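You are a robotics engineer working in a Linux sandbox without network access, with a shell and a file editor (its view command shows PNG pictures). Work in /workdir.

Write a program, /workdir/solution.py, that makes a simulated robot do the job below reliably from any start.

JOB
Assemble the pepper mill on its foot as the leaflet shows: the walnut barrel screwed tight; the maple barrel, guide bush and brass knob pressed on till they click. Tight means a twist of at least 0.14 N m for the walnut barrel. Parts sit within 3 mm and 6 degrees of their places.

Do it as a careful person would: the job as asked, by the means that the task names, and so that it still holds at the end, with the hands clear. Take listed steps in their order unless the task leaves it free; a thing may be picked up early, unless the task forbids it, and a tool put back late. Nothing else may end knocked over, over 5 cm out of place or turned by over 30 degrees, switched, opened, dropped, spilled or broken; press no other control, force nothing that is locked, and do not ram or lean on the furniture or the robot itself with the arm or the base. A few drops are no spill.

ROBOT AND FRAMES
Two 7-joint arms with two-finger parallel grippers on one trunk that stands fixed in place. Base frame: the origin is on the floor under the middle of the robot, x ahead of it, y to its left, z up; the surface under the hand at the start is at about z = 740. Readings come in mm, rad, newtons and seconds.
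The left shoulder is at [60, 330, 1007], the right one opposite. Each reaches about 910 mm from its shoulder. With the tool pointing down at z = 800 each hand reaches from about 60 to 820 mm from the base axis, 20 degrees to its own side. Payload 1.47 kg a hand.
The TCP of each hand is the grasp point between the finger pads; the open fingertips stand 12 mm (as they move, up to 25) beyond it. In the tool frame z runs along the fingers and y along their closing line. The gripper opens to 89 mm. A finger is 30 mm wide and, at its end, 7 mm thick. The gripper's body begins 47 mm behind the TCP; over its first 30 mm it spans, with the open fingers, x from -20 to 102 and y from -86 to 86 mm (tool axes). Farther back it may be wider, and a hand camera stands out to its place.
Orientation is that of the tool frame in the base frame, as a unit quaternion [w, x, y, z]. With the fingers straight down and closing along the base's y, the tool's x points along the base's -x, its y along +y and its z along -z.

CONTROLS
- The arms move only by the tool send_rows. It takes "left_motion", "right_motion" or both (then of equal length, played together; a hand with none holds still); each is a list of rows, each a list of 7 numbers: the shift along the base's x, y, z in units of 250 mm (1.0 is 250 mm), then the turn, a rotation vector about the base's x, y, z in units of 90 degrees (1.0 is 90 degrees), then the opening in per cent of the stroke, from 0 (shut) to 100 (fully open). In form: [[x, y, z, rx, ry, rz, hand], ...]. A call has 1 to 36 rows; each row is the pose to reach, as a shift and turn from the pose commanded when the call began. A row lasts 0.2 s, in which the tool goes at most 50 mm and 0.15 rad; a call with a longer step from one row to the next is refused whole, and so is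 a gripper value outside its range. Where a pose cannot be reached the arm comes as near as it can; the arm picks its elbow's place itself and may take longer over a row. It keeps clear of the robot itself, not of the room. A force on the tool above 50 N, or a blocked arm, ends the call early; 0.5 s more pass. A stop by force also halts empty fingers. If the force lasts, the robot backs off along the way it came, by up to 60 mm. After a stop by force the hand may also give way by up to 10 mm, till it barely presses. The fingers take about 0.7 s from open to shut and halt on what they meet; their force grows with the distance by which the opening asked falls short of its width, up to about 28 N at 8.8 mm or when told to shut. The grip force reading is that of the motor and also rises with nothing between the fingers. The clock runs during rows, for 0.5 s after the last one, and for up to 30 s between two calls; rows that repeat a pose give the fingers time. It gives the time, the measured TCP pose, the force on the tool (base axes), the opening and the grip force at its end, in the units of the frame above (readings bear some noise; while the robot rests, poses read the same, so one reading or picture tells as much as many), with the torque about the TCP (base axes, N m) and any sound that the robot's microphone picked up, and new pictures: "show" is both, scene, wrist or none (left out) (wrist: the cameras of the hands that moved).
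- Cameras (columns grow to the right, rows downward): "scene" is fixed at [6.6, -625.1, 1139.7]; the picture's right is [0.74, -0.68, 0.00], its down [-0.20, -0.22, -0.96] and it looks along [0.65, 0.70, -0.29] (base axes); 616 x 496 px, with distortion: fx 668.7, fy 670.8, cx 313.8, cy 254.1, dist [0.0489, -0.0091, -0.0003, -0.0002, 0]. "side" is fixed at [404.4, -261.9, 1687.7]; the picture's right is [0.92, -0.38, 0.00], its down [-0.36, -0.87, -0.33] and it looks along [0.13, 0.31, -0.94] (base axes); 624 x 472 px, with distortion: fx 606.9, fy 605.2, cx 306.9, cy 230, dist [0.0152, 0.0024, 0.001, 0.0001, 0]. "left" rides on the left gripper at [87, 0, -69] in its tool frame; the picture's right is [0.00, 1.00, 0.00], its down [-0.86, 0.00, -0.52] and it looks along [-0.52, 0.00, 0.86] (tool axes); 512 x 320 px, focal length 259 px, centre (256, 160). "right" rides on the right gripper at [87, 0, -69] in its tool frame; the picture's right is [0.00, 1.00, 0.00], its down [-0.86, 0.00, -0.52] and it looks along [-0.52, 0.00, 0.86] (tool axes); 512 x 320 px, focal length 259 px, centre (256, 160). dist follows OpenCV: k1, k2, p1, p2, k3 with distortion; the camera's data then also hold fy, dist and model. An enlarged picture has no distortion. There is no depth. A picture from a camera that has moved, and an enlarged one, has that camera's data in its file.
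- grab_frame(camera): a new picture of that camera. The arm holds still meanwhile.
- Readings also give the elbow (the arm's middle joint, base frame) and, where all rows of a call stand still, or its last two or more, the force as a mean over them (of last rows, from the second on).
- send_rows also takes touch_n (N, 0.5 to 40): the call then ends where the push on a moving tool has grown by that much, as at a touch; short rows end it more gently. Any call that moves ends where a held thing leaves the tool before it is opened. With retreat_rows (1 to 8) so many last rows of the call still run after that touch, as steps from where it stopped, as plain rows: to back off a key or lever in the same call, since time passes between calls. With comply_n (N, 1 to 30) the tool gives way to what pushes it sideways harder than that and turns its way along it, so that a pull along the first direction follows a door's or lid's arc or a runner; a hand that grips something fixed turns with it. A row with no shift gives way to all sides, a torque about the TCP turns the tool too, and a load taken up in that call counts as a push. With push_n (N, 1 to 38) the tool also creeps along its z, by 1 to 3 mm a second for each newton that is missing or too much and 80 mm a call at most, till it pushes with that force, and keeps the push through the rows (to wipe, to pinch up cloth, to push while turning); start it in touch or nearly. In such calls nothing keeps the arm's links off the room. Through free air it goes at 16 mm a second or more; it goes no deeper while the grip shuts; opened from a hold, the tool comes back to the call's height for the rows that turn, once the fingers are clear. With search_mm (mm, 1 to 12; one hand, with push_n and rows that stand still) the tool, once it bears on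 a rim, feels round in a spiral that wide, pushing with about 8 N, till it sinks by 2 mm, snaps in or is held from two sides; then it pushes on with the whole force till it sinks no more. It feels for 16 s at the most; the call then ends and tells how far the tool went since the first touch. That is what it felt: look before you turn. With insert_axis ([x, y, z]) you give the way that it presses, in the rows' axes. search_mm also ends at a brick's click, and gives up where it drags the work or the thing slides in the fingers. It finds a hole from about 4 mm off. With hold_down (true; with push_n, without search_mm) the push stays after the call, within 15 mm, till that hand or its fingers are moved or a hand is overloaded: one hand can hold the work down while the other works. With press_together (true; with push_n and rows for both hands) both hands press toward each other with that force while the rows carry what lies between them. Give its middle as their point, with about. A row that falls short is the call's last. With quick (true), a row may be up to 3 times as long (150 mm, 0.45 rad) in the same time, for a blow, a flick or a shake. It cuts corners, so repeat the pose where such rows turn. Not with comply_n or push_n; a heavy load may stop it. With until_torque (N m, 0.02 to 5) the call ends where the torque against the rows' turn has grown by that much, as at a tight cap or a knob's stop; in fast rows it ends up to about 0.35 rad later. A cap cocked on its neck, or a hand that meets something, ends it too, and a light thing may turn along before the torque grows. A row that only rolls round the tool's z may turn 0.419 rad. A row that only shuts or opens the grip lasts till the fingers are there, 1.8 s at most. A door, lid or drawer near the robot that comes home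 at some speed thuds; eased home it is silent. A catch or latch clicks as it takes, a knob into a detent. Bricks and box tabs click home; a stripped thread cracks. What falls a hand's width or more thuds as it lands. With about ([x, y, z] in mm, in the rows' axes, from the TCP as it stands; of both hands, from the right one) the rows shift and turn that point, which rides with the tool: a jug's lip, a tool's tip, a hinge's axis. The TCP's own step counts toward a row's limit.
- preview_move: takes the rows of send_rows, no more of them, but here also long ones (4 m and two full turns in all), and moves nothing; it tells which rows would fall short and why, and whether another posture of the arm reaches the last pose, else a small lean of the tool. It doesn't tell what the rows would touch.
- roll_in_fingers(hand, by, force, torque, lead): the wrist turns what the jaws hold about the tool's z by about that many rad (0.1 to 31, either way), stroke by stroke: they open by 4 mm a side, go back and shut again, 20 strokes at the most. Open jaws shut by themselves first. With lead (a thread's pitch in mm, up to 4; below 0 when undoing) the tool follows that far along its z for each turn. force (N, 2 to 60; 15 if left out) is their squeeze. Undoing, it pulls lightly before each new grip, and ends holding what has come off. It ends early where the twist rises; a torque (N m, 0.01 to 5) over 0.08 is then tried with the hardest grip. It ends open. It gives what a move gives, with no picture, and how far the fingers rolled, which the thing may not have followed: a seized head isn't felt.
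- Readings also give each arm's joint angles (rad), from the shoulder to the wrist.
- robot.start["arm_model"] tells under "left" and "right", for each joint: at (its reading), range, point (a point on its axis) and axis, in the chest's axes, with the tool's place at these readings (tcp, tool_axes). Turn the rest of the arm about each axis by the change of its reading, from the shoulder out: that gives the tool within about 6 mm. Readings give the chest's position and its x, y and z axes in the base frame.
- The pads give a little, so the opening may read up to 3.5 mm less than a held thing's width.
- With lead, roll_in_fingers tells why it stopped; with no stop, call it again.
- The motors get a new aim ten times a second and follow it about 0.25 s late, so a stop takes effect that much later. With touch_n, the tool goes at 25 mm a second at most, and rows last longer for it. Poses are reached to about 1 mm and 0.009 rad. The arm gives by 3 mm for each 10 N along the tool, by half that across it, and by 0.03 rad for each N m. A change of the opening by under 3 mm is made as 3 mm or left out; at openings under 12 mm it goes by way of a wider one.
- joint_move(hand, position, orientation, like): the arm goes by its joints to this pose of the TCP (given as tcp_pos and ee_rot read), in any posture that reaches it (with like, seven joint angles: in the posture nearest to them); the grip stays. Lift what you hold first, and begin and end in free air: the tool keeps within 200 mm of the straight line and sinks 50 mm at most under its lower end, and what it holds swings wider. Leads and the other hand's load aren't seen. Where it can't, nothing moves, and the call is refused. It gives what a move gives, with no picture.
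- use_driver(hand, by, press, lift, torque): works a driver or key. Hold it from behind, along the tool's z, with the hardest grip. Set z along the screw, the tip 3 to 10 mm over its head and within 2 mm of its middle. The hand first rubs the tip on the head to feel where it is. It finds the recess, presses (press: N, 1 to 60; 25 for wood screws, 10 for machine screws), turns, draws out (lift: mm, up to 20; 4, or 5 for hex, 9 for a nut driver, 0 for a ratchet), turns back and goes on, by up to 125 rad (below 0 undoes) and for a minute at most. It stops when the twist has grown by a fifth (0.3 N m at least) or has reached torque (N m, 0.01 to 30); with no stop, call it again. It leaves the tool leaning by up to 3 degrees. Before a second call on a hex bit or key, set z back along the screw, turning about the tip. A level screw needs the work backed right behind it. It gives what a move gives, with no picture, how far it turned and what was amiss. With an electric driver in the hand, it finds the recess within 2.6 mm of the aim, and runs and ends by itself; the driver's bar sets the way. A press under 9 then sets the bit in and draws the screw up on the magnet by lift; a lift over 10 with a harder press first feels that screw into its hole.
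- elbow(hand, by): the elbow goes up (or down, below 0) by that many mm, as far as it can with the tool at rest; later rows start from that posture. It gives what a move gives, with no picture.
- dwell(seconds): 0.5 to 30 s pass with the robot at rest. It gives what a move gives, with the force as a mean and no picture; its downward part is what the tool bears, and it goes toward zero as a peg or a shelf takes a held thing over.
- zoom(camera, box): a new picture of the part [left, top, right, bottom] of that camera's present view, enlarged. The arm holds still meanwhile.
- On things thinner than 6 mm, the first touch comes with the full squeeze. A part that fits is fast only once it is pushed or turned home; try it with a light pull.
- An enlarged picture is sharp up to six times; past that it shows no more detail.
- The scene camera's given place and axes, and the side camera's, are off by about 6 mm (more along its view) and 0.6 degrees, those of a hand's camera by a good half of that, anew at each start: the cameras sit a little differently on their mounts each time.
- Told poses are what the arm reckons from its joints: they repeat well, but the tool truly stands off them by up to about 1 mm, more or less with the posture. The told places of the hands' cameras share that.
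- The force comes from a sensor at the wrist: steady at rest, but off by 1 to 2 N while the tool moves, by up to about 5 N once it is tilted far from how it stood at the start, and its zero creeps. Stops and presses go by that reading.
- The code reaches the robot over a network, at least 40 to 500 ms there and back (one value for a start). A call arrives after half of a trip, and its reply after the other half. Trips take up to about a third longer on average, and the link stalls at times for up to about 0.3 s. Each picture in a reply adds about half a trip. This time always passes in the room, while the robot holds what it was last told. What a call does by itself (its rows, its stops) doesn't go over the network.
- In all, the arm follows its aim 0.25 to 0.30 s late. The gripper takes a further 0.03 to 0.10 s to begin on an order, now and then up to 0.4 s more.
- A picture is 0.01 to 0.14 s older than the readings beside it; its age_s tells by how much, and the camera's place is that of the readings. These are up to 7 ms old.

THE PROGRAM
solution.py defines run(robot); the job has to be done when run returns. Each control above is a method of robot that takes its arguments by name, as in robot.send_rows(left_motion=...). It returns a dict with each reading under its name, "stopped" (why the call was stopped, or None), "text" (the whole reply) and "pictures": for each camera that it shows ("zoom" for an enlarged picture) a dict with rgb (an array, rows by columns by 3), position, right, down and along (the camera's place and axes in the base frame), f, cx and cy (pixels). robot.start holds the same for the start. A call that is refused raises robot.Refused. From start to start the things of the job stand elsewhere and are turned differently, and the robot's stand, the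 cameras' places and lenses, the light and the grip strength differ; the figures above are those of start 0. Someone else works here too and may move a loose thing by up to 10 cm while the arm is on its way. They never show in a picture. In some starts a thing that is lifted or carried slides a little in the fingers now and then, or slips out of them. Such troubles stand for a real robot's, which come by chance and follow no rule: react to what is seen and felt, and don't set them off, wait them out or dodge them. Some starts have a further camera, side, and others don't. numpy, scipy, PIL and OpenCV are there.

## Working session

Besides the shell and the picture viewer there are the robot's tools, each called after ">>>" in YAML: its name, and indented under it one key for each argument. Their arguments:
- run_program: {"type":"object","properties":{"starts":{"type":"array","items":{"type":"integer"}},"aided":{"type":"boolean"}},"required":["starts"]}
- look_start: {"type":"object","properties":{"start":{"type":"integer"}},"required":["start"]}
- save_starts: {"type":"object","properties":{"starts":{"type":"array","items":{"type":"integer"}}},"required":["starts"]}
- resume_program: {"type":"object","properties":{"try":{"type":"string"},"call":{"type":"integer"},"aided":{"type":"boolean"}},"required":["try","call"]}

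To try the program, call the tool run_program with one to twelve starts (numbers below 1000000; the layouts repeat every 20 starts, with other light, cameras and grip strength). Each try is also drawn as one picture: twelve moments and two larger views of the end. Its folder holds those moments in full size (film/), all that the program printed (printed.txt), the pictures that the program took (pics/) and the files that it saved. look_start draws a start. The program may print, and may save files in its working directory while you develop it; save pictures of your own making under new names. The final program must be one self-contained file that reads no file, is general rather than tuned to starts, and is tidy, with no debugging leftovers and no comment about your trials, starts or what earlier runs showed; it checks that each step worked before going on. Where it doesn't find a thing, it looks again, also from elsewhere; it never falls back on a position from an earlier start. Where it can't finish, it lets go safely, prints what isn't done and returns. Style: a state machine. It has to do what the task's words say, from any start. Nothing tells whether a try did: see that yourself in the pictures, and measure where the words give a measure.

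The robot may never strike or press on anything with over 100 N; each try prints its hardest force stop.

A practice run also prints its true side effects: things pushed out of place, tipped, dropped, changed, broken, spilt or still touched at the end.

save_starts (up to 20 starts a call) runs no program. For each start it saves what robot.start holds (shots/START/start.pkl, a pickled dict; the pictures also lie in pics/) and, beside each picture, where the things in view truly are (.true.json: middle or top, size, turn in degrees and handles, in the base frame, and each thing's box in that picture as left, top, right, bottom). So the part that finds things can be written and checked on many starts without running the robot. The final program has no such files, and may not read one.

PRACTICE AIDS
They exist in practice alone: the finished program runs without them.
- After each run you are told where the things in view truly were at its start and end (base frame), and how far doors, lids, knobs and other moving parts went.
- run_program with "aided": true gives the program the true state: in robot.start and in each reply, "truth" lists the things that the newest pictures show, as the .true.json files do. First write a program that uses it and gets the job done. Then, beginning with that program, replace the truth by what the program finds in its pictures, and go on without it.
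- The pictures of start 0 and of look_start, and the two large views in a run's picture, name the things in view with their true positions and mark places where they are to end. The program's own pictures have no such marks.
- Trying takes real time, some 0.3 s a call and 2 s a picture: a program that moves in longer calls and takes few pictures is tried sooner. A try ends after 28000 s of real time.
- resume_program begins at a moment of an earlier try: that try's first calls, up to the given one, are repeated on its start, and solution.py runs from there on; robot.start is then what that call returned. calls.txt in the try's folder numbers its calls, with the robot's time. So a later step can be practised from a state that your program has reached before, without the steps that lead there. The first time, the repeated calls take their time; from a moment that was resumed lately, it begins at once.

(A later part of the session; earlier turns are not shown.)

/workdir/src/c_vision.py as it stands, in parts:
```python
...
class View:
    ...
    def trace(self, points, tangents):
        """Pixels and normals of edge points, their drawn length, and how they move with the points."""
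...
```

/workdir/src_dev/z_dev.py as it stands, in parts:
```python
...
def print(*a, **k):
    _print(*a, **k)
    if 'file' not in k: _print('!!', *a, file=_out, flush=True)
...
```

```bash
cd /workdir && cat src_dev/z_dev.py summ.py calls.py replay.py build.sh ed.py
```

```text
# ---- development wrapper
import pickle, sys, time, traceback
np.set_printoptions(precision=2, suppress=True, linewidth=200)
_out = open('trace.txt', 'w')
def say(*a): print(*a, file=_out, flush=True)
_print = print
def print(*a, **k):
    _print(*a, **k)
    if 'file' not in k: _print('!!', *a, file=_out, flush=True)
class Rec:
    def __init__(s, r):
        s.r = r; s.start = r.start; s.Refused = r.Refused; s.log = []; s.truth = {}; s.t = 0; s.note(r.start)
    def note(s, rep):
        t = rep.get('truth')
        if t:
            for x in (t.get('things', t) if isinstance(t, dict) else t): s.truth[x['name']] = dict(x, at=len(s.log))
        s.t = rep.get('time') or s.t
    def __getattr__(s, m):
        def call(**kw):
            try: rep = getattr(s.r, m)(**kw)
            except s.Refused as e:
                s.log.append((m, kw, str(e))); raise
            q = dict(rep); q['pictures'] = {c: {k: v for k, v in p.items() if k != 'rgb'} for c, p in (rep.get('pictures') or {}).items()}
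            s.log.append((m, kw, q)); s.note(rep)
            odd = [l[:150] for l in (rep.get('text') or '').split('\n') if l and not l.startswith(('left_', 'right_', 'time', 'chest')) and 'joints allow' not in l]
            if odd and m != 'zoom': say('    #%d %s' % (len(s.log), m), odd)
            return rep
        return call
    def true(s, name):
        t = [t for k, t in s.truth.items() if name in k and not (name == 'coil' and 'seat' in k) and t['at'] == len(s.log)]
        return '' if not t else 'TRUE %s z%s t%s' % (t[0]['centre'][:2], t[0]['foot_top_z'], t[0]['tilt'])
REC = None; LAST = {}; HOOK = []
_locate = locate
def locate(shape, view, mean, sigma, **k):
    pose, share = _locate(shape, view, mean, sigma, **k); LAST.update(pose=pose, share=share)
    if isinstance(shape, Fingers): say('  fingers', pose[:3], round(share, 2))
    return pose, share
_sight_of = sight_of
def sight_of(name, shape, view, mean, sigma):
    try: return _sight_of(name, shape, view, mean, sigma)
    finally:
        p = LAST['pose']; say('  #%d see %-6s' % (len(REC.log), name), p[:3], 'lean', np.degrees(p[3:]).round(1), 'd', p[:3] - mean[:3], 'share %.2f' % LAST['share'], REC.true(name))
        for h in HOOK: h(name, shape, view, mean, p, LAST['share'])
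_crossing = crossing
def crossing(*a):
    p = _crossing(*a); say('        ->', p); return p
_things_in = things_in
def things_in(*a):
    f = _things_in(*a); say('  #%d survey' % len(REC.log), {n: (round(float(s), 2), *[int(round(v)) for v in p[:2]]) for n, (s, p) in f.items()}); return f
def _wrap(cls, m, text):
    f = getattr(cls, m)
    def g(self, *a, **k):
        if cls is Job: say('== %s %s  #%d t=%.0f' % (m, self.name, len(REC.log), REC.t))
        r = f(self, *a, **k)
        if text: say('  #%d %s' % (len(REC.log), m), text(self, r, a))
        return r
    setattr(cls, m, g)
for m in 'find_board find_fingers survey calibrate pick carry lower return_to_mill press hold_mill screw recover finish give_up'.split(): _wrap(Job, m, None)
_twist = Job.twist
def twist(s):
    r = _twist(s); say('      #%d twist %.3f' % (len(REC.log), r), *[x for h in s.hands for x in (h.force, h.torque)]); return r
Job.twist = twist
_wrap(Job, 'check', lambda s, r, a: '')
_wrap(Hand, 'calibrate_turn', lambda s, r, a: '%s %s eye %s turn %s' % (s.side, r, s.eye - CAMERA_PLACE, np.degrees(Rotation.from_matrix(s.axes.T @ CAMERA_AXES).as_rotvec())))
_wrap(Hand, 'sink', lambda s, r, a: '%s touched %s pos %s load %s F %s op %.1f' % (s.side, r, s.pos, s.load_pose()[:3] if s.load else '', s.force, s.opening))
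_wrap(Hand, 'push', lambda s, r, a: 'sunk %.1f clicks %d' % (r, s.clicks))
_wrap(Hand, 'grip', lambda s, r, a: '%s asked %.0f opening %.1f pos %s' % (s.side, a[0], s.opening, s.pos))
_send = Hand.send
def send(self, shifts, turns=None, pressing=False, **o):
    r = _send(self, shifts, turns, pressing, **o)
    if pressing or 'until_torque' in o: say('      #%d press' % len(REC.log), self.pos, 'aim', self.aim - self.pos, 'F', self.force, 'T', self.torque)
    return r
Hand.send = send
def run(robot):
    global REC
    REC = Rec(robot); t0 = time.time()
    try: Job(REC).run()
    except Exception: print(traceback.format_exc())
    finally:
        print('calls', len(REC.log), 'robot time', REC.t)
        if type(robot).__name__ != 'Replay': pickle.dump((robot.start, REC.log), open('replies.pkl', 'wb'))
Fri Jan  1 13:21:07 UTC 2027 applied coil/deadband/screw fixes (hold_mill + screw states)
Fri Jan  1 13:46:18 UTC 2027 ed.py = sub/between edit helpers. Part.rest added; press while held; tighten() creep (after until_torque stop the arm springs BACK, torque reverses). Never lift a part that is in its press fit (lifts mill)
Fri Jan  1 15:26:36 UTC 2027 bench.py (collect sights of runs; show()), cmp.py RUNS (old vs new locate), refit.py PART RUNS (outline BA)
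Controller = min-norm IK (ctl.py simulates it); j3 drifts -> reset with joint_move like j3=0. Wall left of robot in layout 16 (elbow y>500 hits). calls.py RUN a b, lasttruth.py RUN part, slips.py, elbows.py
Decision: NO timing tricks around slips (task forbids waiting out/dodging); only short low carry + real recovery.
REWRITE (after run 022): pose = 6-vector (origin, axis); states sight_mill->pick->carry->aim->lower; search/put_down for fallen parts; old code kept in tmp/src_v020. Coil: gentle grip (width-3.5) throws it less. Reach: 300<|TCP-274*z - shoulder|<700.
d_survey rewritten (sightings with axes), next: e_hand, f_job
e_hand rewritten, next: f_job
import sys,re,glob
for pat in sys.argv[1:]:
  for f in sorted(glob.glob(f'/workdir/runs/{pat}*/trace.txt')):
    L=open(f).read().split('\n'); out=[]; st=''; maxF=0; low=[]; tw=[]
    for l in L:
        if l.startswith('=='): st=l.split()[1]; nm=l.split()[2]
        m=re.search(r'#(\d+) see (\w+) +\[(.*?)\] lean \[(.*?)\] d \[(.*?)\] share (\S+)',l)
        if m:
            le=[float(x) for x in m[4].split()]; d=[float(x) for x in m[5].split()]
            if float(m[6])<.56: low.append(f'#{m[1]}{m[2]}:{m[6]}')
            if st=='check' and m[2]!='foot' and (abs(d[2])>.9 or max(map(abs,le))>1.5): out.append(f'{nm}:gap{d[2]:.1f}/{(le[0]**2+le[1]**2)**.5:.1f}d')
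        m=re.search(r'press \[.*F \[(.*?)\]',l)
        if m: maxF=max(maxF,float(m[1].split()[2]))
        m=re.search(r'push sunk (\S+) clicks (\d)',l)
        if m: out.append(f'{nm}:{st[0]}{maxF:.0f}N/{m[1]}'+('*' if m[2]!='0' else '')); maxF=0
        m=re.search(r'twist (\S+)',l)
        if m: tw.append(m[1]); maxF=0
        if l.startswith('!!') and 'calls' not in l: out.append('<'+l[3:60]+'>')
        if re.search('thud|crack|reach|above 50|blocked',l): out.append('['+l.strip()[:70]+']')
    print(f.split('/')[-2],' '.join(out),'| twist',*tw,'| low',*low)
import pickle, sys, numpy as np
from scipy.spatial.transform import Rotation as R
np.set_printoptions(precision=2, suppress=True, linewidth=220)
start, log = pickle.load(open('runs/%s/replies.pkl' % sys.argv[1], 'rb'))
for j in range(int(sys.argv[2]) - 1, min(int(sys.argv[3]), len(log))):
    m, kw, r = log[j]
    if not isinstance(r, dict): print(j + 1, m, 'REFUSED', r[:150]); continue
    side = 'left' if 'left_motion' in kw or kw.get('hand') == 'left' or kw.get('camera') == 'left' else 'right'
    if m == 'zoom': print(j + 1, 'zoom', side); continue
    rot = R.from_quat(np.roll(r[side + '_ee_rot'], -1)).as_matrix(); y = rot[:, 1]
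    az = np.degrees(np.arctan2(-y[0], y[1])); tilt = np.degrees(np.arccos(-rot[2, 2]))
    odd = [l[:110] for l in (r.get('text') or '').split('\n') if l and not l.startswith(('left_', 'right_', 'time', 'chest'))]
    print(j + 1, m[:5], side[0], np.array(r[side + '_tcp_pos']).round(), 'az %.0f tilt %.0f' % (az, tilt), np.array(r[side + '_joint angles']), 'el', np.array(r[side + '_elbow']).round(), odd if len(sys.argv) > 4 else '')
"""replay.py RUN [first last]: re-runs solution code on recorded replies, draws the fits to tmp/fit/"""
import sys,os,pickle,glob,shutil,numpy as np,cv2
from PIL import Image
class Done(BaseException): pass
class Replay:
    class Refused(Exception): pass
    def __init__(s,run,last):
        s.dir=f'/workdir/runs/{run}'; s.start,s.log=pickle.load(open(s.dir+'/replies.pkl','rb')); s.i=0; s.last=last
        s.files=iter(sorted(glob.glob(s.dir+'/pics/*_zoom.png'),key=lambda f:int(os.path.basename(f).split('_')[0])))
    def __getattr__(s,m):
        def call(**kw):
            if s.i>=min(len(s.log),s.last): raise Done
            mm,k,rep=s.log[s.i]
            if mm!=m: print('diverged at',s.i+1,m,mm); raise Done
            s.i+=1
            if isinstance(rep,str): raise s.Refused(rep)
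            rep=dict(rep); rep['pictures']={c:dict(p,rgb=np.array(Image.open(next(s.files)).convert('RGB'))) for c,p in rep['pictures'].items()}
            return rep
        return call
def replay(run,first=0,last=10**6,own=False,hook=None):
    os.makedirs('/workdir/tmp/fit',exist_ok=True); os.chdir('/workdir/tmp')
    G={}
    src=''.join(open(f).read() for f in sorted(glob.glob('/workdir/src/*.py')))+open('/workdir/src_dev/z_dev.py').read() if own else open(f'/workdir/runs/{run}/solution.py').read()
    exec(compile(src,'sol','exec'),G); R=Replay(run,last); ims={}
    def draw(name,shape,view,mean,pose,share):
        if hook: hook(R.i,name,shape,view,mean,pose,share,G)
        if R.i<first: return
        if R.i not in ims:
            rgb=np.clip(np.exp(view.image)-40,0,255); ims[R.i]=[cv2.resize((255*(rgb/255.)**.7).astype(np.uint8),None,fx=1.25,fy=1.25,interpolation=cv2.INTER_CUBIC),'']
        im=ims[R.i][0]; ims[R.i][1]+=' %s %.2f'%(name,share)
        for u,w in (view.project(G['visible_edges'](shape,pose,view,7.)[0])+.5)*1.25-.5:
            if 0<=u<im.shape[1] and 0<=w<im.shape[0]: cv2.circle(im,(int(u*16),int(w*16)),13,(0,255,0) if name!='foot' else (255,0,255),-1,cv2.LINE_AA,4)
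    G['HOOK'].append(draw)
    try: G['run'](R)
    except Done: pass
    for i,(im,t) in ims.items():
        im=np.ascontiguousarray(im[::-1,::-1]); cv2.putText(im,'#%d%s'%(i,t),(4,16),0,.55,(255,255,0),1,cv2.LINE_AA); cv2.imwrite(f'/workdir/tmp/fit/{run}_{i}.png',im[...,::-1])
    return G
if __name__=='__main__':
    run=sys.argv[1]; want=[int(a) for a in sys.argv[2:]]
    if not all(os.path.exists(f'/workdir/tmp/fit/{run}_{i}.png') for i in want): replay(run,0,max(want)+1)
    from dev import sheet
    sheet([cv2.imread(f'/workdir/tmp/fit/{run}_{i}.png')[...,::-1] for i in want if os.path.exists(f'/workdir/tmp/fit/{run}_{i}.png')],'/workdir/tmp/s.png',2 if len(want)<7 else 3)
#!/bin/sh
cd /workdir; cat src/*.py > solution.py
if [ "$1" = dev ]; then cat src_dev/z_dev.py >> solution.py; fi
python3 -c "import ast;ast.parse(open('solution.py').read())" && wc -l solution.py
def sub(path, old, new, count=1):
    path='/workdir/'+path
    s=open(path).read()
    assert old in s, (path, old)
    open(path,'w').write(s.replace(old,new,count))
def between(path, a, b, new):
    path='/workdir/'+path
    s=open(path).read()
    i=s.index(a); j=s.index(b,i)
    open(path,'w').write(s[:i]+new+s[j:])
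```

```bash
cd /workdir && diff tmp/src_v020/e_hand.py src/e_hand.py | grep '^<' | head -120; echo ------; cat tmp/src_v020/d_survey.py | sed -n 40,100p; ls runs; ls start0/pics
```

```text
< WRIST_BEHIND, WRIST_REACH = 165.0, 690.0    # level distances of the wrist: from the leaning tool, from the shoulder
< class Fingers:
<         self.usual_joints = None    # kept while the arm is in its screwing posture
<         """Azimuth from the shoulder to a point."""
<         return np.degrees(np.arctan2(point[1] - self.shoulder[1], point[0] - self.shoulder[0]))
<         ahead = heading(self.aim_rot)[0]
<         return np.degrees(np.arctan2(ahead[1], ahead[0]))
<         """The highest and lowest azimuth that the screwing posture reaches round an upright axis."""
<         distance = np.linalg.norm((axis - self.shoulder)[:2])
<         cos = (distance ** 2 + WRIST_BEHIND ** 2 - WRIST_REACH ** 2) / (2 * distance * WRIST_BEHIND)
<         if self.load and self.opening < PARTS[self.load[0]].width - 4.5:
<     def swing(self, pos, rot, like):
<         """Go by the joints to another posture of the arm."""
<         self.read(self.robot.joint_move(hand=self.side, position=pos.tolist(), like=list(like),
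<         self.load = name, (pose[:3] - self.pos) @ self.rot, lean(pose)[:, 2] @ self.rot
<     def carrying(self, spot, rot):
<         """The tool's pose, near rot, that has the load upright with its underside at the spot."""
<         rot = lean(pose_of(spot, rot @ self.load[2])).T @ rot
<         return spot - rot @ self.load[1], rot
<     def points(self, opening):
<         if not self.load:
<             return hand_points(opening)
<         shape = shape_of(self.load[0])
<         ends = (shape.hull(self.load_pose()) - self.pos) @ self.rot
<         stub = self.load[1] - (7 if self.load[0] == 'shaft' else 0) * self.load[2]
<         return np.vstack([hand_points(opening), ends, stub])
<         fits = [locate(Fingers(self.opening), view, np.r_[depth * self.axes[2], 0, 0], [4, 4, 4, 1e-5, 1e-5])
------
    wood = wooden(view.smooth)
    red, green, blue = view.smooth[area].mean(0) - np.median(view.smooth[wood] if wood.any() else view.smooth[0], 0)
    return np.array([green, red - green, green - blue])


def sightings(shape, tint, view, corners, z, margin):
    """Places within the corners where the shape may stand: (score, position, area in the picture)."""
    coarse, reach = view.halved(int(shape.radius > 20)), 16
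    rough = []
    for u in range(reach, coarse.size[0] + reach, 2 * reach):
        for v in range(reach, coarse.size[1] + reach, 2 * reach):
            point = coarse.on_level((u, v), z)
            if depth_inside(corners, point) > -margin - 1.5 * reach * coarse.mm_per_pixel(point):
                pixels, normals, length, _ = coarse.trace(*visible_edges(shape, pose_of(point), coarse, 2.0))
                scores = coarse.shift_scores(pixels, normals, length, reach)
                rough += [(scores[j, i], coarse.on_level((u + i - reach, v + j - reach), z)) for i, j in peaks(scores, 2)]
    tried, found = [], []
    for _, point in sorted(rough, key=lambda item: -item[0]):
        if depth_inside(corners, point) < -margin or any(np.linalg.norm(point - other) < 8 for other in tried):
            continue
        tried.append(point)
        pose, share = locate(shape, view, pose_of(point), [2.5, 2.5, 1.5, 0.003, 0.003], thorough=False)
        area = drawn_area(shape, pose, view)
        if share > 0.3 and area.any():
            miss = (tint_of(area, view) - tint) / [0.18, 0.05, 0.05] if tint is not None else np.zeros(3)
            found.append((share - 0.025 * (miss ** 2).sum(), pose[:3], area))
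        if len(tried) == 8:
            break
    return found


def things_in(view, wanted, corners, z, margin):
    """The best sighting (score, position) of each wanted (shape, tint); no two share a place in the picture."""
    offers = [(name, *sighting) for name, (shape, tint) in wanted.items()
              for sighting in sightings(shape, tint, view, corners, z, margin)]
    found, taken = {}, np.zeros(view.image.shape[:2], bool)
    for name, score, position, area in sorted(offers, key=lambda offer: -offer[1] - 0.04 * np.log(offer[3].sum())):
        if name not in found and score > 0.42 and taken[area].mean() < 0.5:
            found[name] = score, position
            taken |= area
    return found
002_start0
003_start3
004_start1
005_start1
006_start1
007_start1
008_start1
009_start1
010_start1
011_start1
012_start2
012_start5
013_start1
014_start1
014_start2
015_start1
015_start2
016_start1
016_start2
017_start1
017_start2
018_start2
018_start3
019_start4
019_start5
019_start6
019_start7
019_start8
019_start9
020_start10
020_start11
020_start12
020_start13
020_start14
020_start15
020_start16
020_start17
020_start18
020_start19
021_start11
022_start11
000_left.json
000_left.png
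000_right.json
000_right.png
000_scene.json
000_scene.png
000_side.json
000_side.png
```

```bash
cd /workdir && python3 summ.py 019 020 | cut -c1-330; grep -n -A22 "== lower band" runs/020_start10/trace.txt | cut -c1-200 | head -50
```

```text
019_start4 walnut:gap5.0/0.2d maple:l13N/6.9* bush:l3N/4.5 bush:gap1.2/0.1d bush:p27N/1.8* knob:gap1.4/1.3d knob:p24N/1.6* | twist -0.066 0.111 0.117 | low
019_start5 coil:gap0.5/2.1d walnut:gap4.7/0.3d walnut:gap0.9/0.4d <Setback: the purple band is not where it should be> band:l0N/4.7 maple:l14N/8.1* bush:gap1.7/1.7d bush:p23N/1.9* head:gap-0.1/3.8d head:p12N/0.3 head:gap-0.0/3.7d head:p12N/0.1 head:gap-0.0/4.2d head:p11N/0.2 head:gap-0.0/3.8d <Stuck: the domed head does not go h
019_start6 walnut:gap4.9/0.1d maple:l16N/9.7 maple:gap4.1/1.6d maple:p17N/4.8* bush:gap1.6/0.9d bush:p12N/1.4* knob:gap1.4/3.1d knob:p16N/1.5* knob:gap-0.3/3.0d | twist -0.060 0.168 | low
019_start7 walnut:gap5.1/0.1d <Setback: the purple band is not where it should be> maple:l15N/8.0* bush:gap1.9/1.2d bush:p16N/1.8* knob:gap1.3/1.1d knob:p24N/1.6* | twist 0.009 0.171 0.185 0.206 | low #249band:0.20
019_start8 walnut:gap4.7/0.4d maple:l16N/10.1 maple:gap3.8/1.3d maple:p13N/3.0* maple:gap1.8/0.7d bush:gap2.9/0.4d bush:p12N/1.7* bush:gap1.1/0.3d knob:gap0.9/2.2d knob:p26N/1.4* | twist -0.084 0.074 0.098 | low
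019_start9 walnut:gap4.9/0.1d maple:l20N/10.5* maple:gap0.9/1.6d bush:gap2.1/1.6d bush:p27N/2.5* knob:gap1.5/2.5d knob:p16N/1.4* | twist 0.025 0.070 0.063 0.130 0.226 | low
020_start10 burr:l0N/4.5 walnut:gap4.8/0.1d band:l3N/3.7 <Setback: the purple band is not where it should be> <Stuck: the purple band cannot be found> <Not done: purple band, maple barrel, guide bush, domed he> | twist -0.040 0.140 0.135 0.143 | low #278band:0.44
020_start11 [#67 send_rows ['heard: thud', 'stopped in row 8 (left hand): the held ] <Setback: the coil spring slipped out of the fingers> [#68 send_rows ['heard: thud, thud']] <Stuck: the coil spring cannot be found> <Not done: coil spring, ring burr, blue spring seat, walnu> | twist | low
020_start12 [#42 send_rows ['heard: thud', 'stopped in row 10 (left hand): the held] <Setback: the grinder shaft slipped out of the fingers> <Setback: the grinder shaft is not where it should be> <Setback: the grinder shaft is not where it should be> <Setback: the grinder shaft is not where it should be> <Setback: the grinder sh
020_start13 shaft:l0N/4.5 [#71 send_rows ['heard: thud', 'stopped in row 6 (left hand): the held ] <Setback: the coil spring slipped out of the fingers> [#72 send_rows ['heard: thud']] <Setback: the coil spring is not where it should be> <Stuck: the coil spring cannot be found> <Not done: coil spring, ring burr, blue spring seat
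020_start14 coil:gap0.3/2.4d burr:l0N/4.4 walnut:gap4.7/0.1d maple:l10N/3.1 maple:gap4.8/0.6d maple:p19N/4.4* maple:gap0.9/0.2d bush:gap1.4/0.4d bush:p33N/2.0* head:gap-0.3/3.7d knob:gap1.3/2.4d knob:p20N/1.3* | twist 0.099 0.282 | low
020_start15 <Setback: the coil spring is not where it should be> [#91 send_rows ['heard: thud']] coil:gap0.8/2.1d burr:l0N/4.8 walnut:gap5.3/0.4d maple:l11N/3.3 maple:gap4.5/0.1d maple:p18N/4.3* bush:gap1.6/0.4d bush:p33N/1.7* knob:gap1.4/1.2d knob:p25N/1.4* | twist 0.045 0.265 | low #61coil:0.17
020_start16 coil:gap-0.1/1.8d <Setback: the walnut barrel is not where it should be> [#147 send_rows ['left hand out of reach, approached as far as the arm ] [#148 send_rows ['left hand out of reach, approached as far as the arm ] [#149 send_rows ['left hand out of reach, approached as far as the arm ] [#150 send_rows ['left han
020_start17 <Setback: the walnut barrel is not where it should be> walnut:gap5.2/0.2d maple:l13N/2.5 maple:gap5.2/0.5d maple:p23N/5.1* bush:gap1.3/0.3d bush:p29N/1.7* knob:gap1.4/0.9d knob:p22N/1.7* knob:gap0.2/2.5d | twist -0.008 0.161 0.181 | low #134walnut:0.21
020_start18 walnut:gap5.2/0.4d maple:l9N/2.9 maple:gap5.4/1.7d maple:p22N/5.4* bush:gap1.6/0.3d bush:p33N/1.8* <Setback: the domed head is not where it should be> <Setback: the domed head slipped out of the fingers> head:gap0.2/5.2d knob:gap1.5/1.0d knob:p38N/1.7* | twist 0.024 0.165 0.160 0.171 0.160 0.220 | low #359head:0.19
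020_start19 coil:l0N/4.7 walnut:gap4.9/0.1d [#295 send_rows ['left hand out of reach, approached as far as the arm ] [#296 send_rows ['left hand out of reach, approached as far as the arm ] [#297 send_rows ['left hand out of reach, approached as far as the arm ] [#298 send_rows ['left hand out of reach, approached as far as the 
253:== lower band  #266 t=523
254-    #267 send_rows ["stopped in row 11 (right hand): the force on the tool changed by as much as was asked; the commanded pose now lies on the row's line, as far along as "]
255-  #267 sink right touched True pos [598.35 -47.44 863.97] load [600.73 -48.21 836.66] F [-1.5  0.7  0.9] op 46.7
256-      #268 press [598.45 -47.54 863.97] aim [-0.1  0.1  0. ] F [-1.5  0.7  0.8] T [-0.06 -0.12 -0.01]
257-      #269 press [597.85 -47.44 862.47] aim [-0.02 -0.27 -0.83] F [-0.3  0.1  3.1] T [-0.06 -0.19 -0.01]
258-      #270 press [597.75 -47.64 860.27] aim [ 0.16 -0.38 -0.2 ] F [-1.1  0.5  2.6] T [-0.11 -0.17 -0.03]
259-  #271 push sunk 3.7 clicks 0
260-  #272 sink right touched False pos [597.85 -47.44 859.87] load [600.28 -48.27 832.57] F [-1.4  0.9  2.4] op 46.4
261-  #273 sink right touched False pos [597.85 -47.44 859.87] load [600.28 -48.27 832.57] F [-1.6  0.8  3.5] op 46.4
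262-  #274 sink right touched False pos [597.85 -47.34 859.87] load [600.28 -48.17 832.57] F [-2.1  0.3  5. ] op 46.4
263-  #275 sink right touched False pos [597.85 -47.34 859.87] load [600.28 -48.17 832.57] F [-2.1  0.3  5. ] op 46.4
264-  #276 grip right asked 60 opening 60.3 pos [597.85 -47.44 859.97]
265-== check band  #277 t=538
266-  #278 see foot   [600.46 -48.04 754.36] lean [ 0.  -0.1] d [-0.33  0.17  0.09] share 0.83 TRUE [601.0, -50.0] z[754.0, 778.0] t0
267-  #278 see band   [600.59 -48.12 821.6 ] lean [ 0.2 -0.2] d [ 0.13 -0.08  0.24] share 0.44 TRUE [601.0, -49.0] z[826.0, 848.0] t14
268-!! Setback: the purple band is not where it should be
269-== recover band  #278 t=538
270-  #279 grip right asked 73 opening 73.7 pos [561.34 -35.16 909.21]
271-== survey band  #280 t=542
272-  #283 survey {'head': (0.98, 586, -244), 'bush': (0.83, 480, -240), 'foot': (0.75, 602, -48), 'collar': (0.82, 559, -154)}
273-  #286 survey {'knob': (0.93, 555, 136), 'maple': (0.83, 645, 137), 'collar': (0.85, 559, -156), 'foot': (0.76, 604, -50)}
274-  #288 survey {'head': (0.97, 586, -246), 'knob': (0.94, 555, 136), 'maple': (0.82, 645, 137), 'foot': (0.75, 602, -49), 'collar': (0.81, 560, -156), 'bush': (0.76, 480, -242)}
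275-  #291 survey {'head': (0.98, 586, -244), 'knob': (0.95, 554, 137), 'maple': (0.85, 644, 139), 'bush': (0.83, 480, -240), 'foot': (0.76, 601, -48), 'collar': (0.82, 559, -154)}
```

```bash
cd /workdir && python3 - <<'E'
import glob,re,collections
# touches in lower: height of load at each sink
for f in sorted(glob.glob('runs/0[12][089]*/trace.txt')):
    st=nm=''; out=[]; k=0
    for l in open(f):
        if l.startswith('=='): st,nm=l.split()[1:3]; k=0
        m=re.search(r'sink \w+ touched (\w+) pos \[(.*?)\] load \[(.*?)\]',l)
        if m and st=='lower':
            k+=1
            if m[1]=='True': out.append('%s%d:%.1f'%(nm[:3],k,float(m[3].split()[2])-754))
    print(f.split('/')[1],*out)
E
```

```text
018_start2 sha2:8.5 coi3:22.5 wal2:20.5 ban3:67.6 map1:82.8
018_start3 sha2:9.8 coi3:24.0 sea3:37.9 wal2:22.2 ban2:68.9 map1:84.5 hea3:117.0
019_start4 sha2:9.5 sea3:37.0 wal2:19.9 bus3:116.3
019_start5 ban1:84.7
019_start6 sha2:9.5 wal2:20.5 col3:151.4
019_start7
019_start8 sha2:9.1 wal2:20.8 bus4:112.9 hea3:117.8
019_start9 sea4:37.8 wal2:21.5 hea3:116.7
020_start10 sha2:9.2 bur1:14.2 ban1:82.7
020_start11 sha2:9.8
020_start12
020_start13 sha1:13.8 sha2:8.7
020_start14 sha2:9.4 bur1:15.0 wal2:20.0 ban3:67.0 bus3:111.8 col3:151.4
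020_start15 sha2:8.9 bur1:14.4 wal2:20.4 ban3:67.4 hea3:117.6
020_start16 sha2:10.4
020_start17 wal2:19.8
020_start18 sha2:9.4 coi3:23.1 sea3:37.4 wal2:20.7 ban3:67.4 map1:84.3 hea3:117.2 col3:151.2
020_start19 coi1:169.5 coi4:23.4
```

```bash
cd /workdir && for x in "020_start10 burr" "020_start14 burr" "020_start15 burr" "020_start13 shaft" "020_start19 coil" "019_start5 band" "020_start18 maple"; do set -- $x; echo "--- $x"; grep -A9 "== lower $2" runs/$1/trace.txt | grep -E "press|sink|push" | cut -c1-150; done
```

```text
--- 020_start10 burr
  #99 sink left touched True pos [597.94 -49.16 812.03] load [603.15 -48.32 768.17] F [-0.1 -0.2 -0.5] op 31.3
      #100 press [598.04 -49.46 812.53] aim [-0.1  0.3 -0.5] F [ 0.  -0.3 -0.4] T [ 0.04 -0.09 -0.01]
      #101 press [597.14 -49.36 810.23] aim [ 0.32  0.54 -0.53] F [ 0.2 -0.3 -0.3] T [ 0.04 -0.06 -0.01]
      #102 press [597.14 -48.46 808.03] aim [ 0.24 -0.07 -0.63] F [ 0.5 -0.5 -0.8] T [ 0.07 -0.07  0.02]
  #103 push sunk 4.5 clicks 0
  #104 sink left touched False pos [597.84 -49.66 807.53] load [603.13 -48.83 763.68] F [ 0.6 -0.2 -0.7] op 31.3
--- 020_start14 burr
  #99 sink left touched True pos [503.85   3.6  813.1 ] load [508.43   4.31 769.03] F [-0.7  0.2  0.2] op 31.5
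      #100 press [503.95   3.5  813.2 ] aim [-0.1  0.1 -0.1] F [-0.5  0.1  0.2] T [ 0.01 -0.02  0.  ]
      #101 press [502.85   3.9  811.2 ] aim [ 0.53  0.05 -0.43] F [-0.5  0.2  0.2] T [-0.01 -0.02 -0.01]
      #102 press [502.95   4.   808.8 ] aim [ 0.4   0.15 -0.37] F [-0.7  0.1  0. ] T [-0.01 -0.05 -0.01]
  #103 push sunk 4.4 clicks 0
  #104 sink left touched False pos [503.55   3.6  808.4 ] load [508.13   4.31 764.33] F [-0.8  0.1 -0.2] op 31.5
--- 020_start15 burr
  #113 sink left touched True pos [527.17 -47.03 812.55] load [531.69 -46.12 768.36] F [-0.2  0.3  0.4] op 31.2
      #114 press [527.47 -47.03 812.85] aim [-0.3  0.  -0.3] F [0.2 0.4 0.5] T [-0.05  0.07 -0.01]
      #115 press [526.37 -46.73 810.85] aim [ 0.35  0.07 -0.63] F [0.2 0.4 0.1] T [-0.05  0.04 -0.02]
      #116 press [526.97 -46.23 808.05] aim [-0.29 -0.17 -0.3 ] F [0.4 0.3 0.1] T [-0.05  0.07 -0.01]
  #117 push sunk 4.8 clicks 0
  #118 sink left touched False pos [527.87 -46.73 807.85] load [532.4  -45.91 763.66] F [0.3 0.3 0.1] op 31.2
--- 020_start13 shaft
  #51 sink left touched True pos [587.71 101.59 831.35] load [599.8  106.46 767.76] F [-0.2 -0.3 -1.9] op 6.1
      #52 press [587.71 101.49 831.55] aim [ 0.   0.1 -0.2] F [-0.4 -0.5 -1.8] T [ 0.12 -0.18 -0.03]
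      #53 press [586.81 101.69 829.55] aim [ 0.36  0.13 -0.53] F [-0.2 -0.3 -1.9] T [ 0.09 -0.17 -0.03]
      #54 press [586.71 101.49 827.05] aim [ 0.31  0.52 -0.4 ] F [-0.4 -0.2 -2. ] T [ 0.09 -0.2  -0.06]
  #55 push sunk 4.5 clicks 0
  #56 sink left touched True pos [588.01 101.29 826.25] load [600.1  106.16 762.66] F [-0.4 -0.1 -1.8] op 6.1
--- 020_start19 coil
  #76 sink left touched True pos [674.62   2.74 953.59] load [680.1    4.66 923.45] F [ 0.6 -0.1 -0.3] op 11.2
      #77 press [673.92   3.04 953.69] aim [ 0.7 -0.3 -0.1] F [ 0.4 -0.1 -0.7] T [ 0.01 -0.01  0.02]
      #78 press [673.92   2.74 951.19] aim [0.19 0.27 0.07] F [ 0.2 -0.9 -0.8] T [ 0.09 -0.02  0.08]
      #79 press [672.92   3.64 948.99] aim [ 0.63 -0.35 -0.1 ] F [ 0.2 -0.8 -0.9] T [ 0.09 -0.04  0.07]
  #80 push sunk 4.7 clicks 0
  #81 sink left touched False pos [673.52   3.04 946.29] load [679.     4.96 916.15] F [ 0.3 -0.3 -0.2] op 11.2
  #82 sink left touched False pos [673.22   2.74 816.79] load [678.7    4.66 786.65] F [ 0.5 -0.8 -0.3] op 11.2
--- 019_start5 band
  #272 sink left touched True pos [659.45  55.54 866.79] load [662.56  56.81 838.7 ] F [-0.4 -0.2 -0.5] op 46.2
      #273 press [659.45  55.44 867.09] aim [ 0.   0.1 -0.3] F [-0.4 -0.1 -0.6] T [ 0.04 -0.05 -0.02]
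      #274 press [658.45  56.04 864.89] aim [ 0.47 -0.26 -0.43] F [ 0.4 -0.7 -0.5] T [ 0.08 -0.05  0.02]
      #275 press [658.55  55.94 862.39] aim [ 0.37 -0.25 -0.23] F [ 0.1 -0.5 -0.5] T [ 0.07 -0.05  0.  ]
  #276 push sunk 4.7 clicks 0
  #277 sink left touched False pos [659.35  55.54 861.49] load [662.46  56.81 833.4 ] F [-0.4 -0.3 -0.5] op 46.2
  #278 sink left touched False pos [659.15  55.44 851.79] load [662.37  56.78 823.71] F [-1.   0.5  3.1] op 46.2
--- 020_start18 maple
  #287 sink left touched True pos [505.97  54.15 887.08] load [510.56  55.09 838.32] F [-0.1 -0.4  0. ] op 51.9
      #288 press [506.07  54.05 887.08] aim [-0.1  0.1  0. ] F [-0.5 -0.3 -0.3] T [ 0.06 -0.06  0.04]
      #289 press [505.57  54.25 886.88] aim [-0.31  0.34 -3.13] F [0.6 0.1 4.7] T [ 0.09 -0.07  0.03]
      #290 press [505.47  54.65 885.68] aim [-0.2   0.14 -3.6 ] F [0.2 0.5 5.4] T [ 0.03 -0.07  0.02]
      #291 press [505.67  54.75 885.38] aim [-0.36  0.11 -4.73] F [-0.5  0.3  7.4] T [ 0.   -0.06  0.01]
      #292 press [505.67  54.55 885.28] aim [-0.41  0.25 -5.63] F [-0.2  1.   8.1] T [ 0.07 -0.04  0.02]
      #293 press [505.77  54.35 884.18] aim [-0.52  0.57 -5.53] F [-0.4  1.4  9.3] T [ 0.08 -0.06  0.04]
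  #294 push sunk 2.9 clicks 0
```

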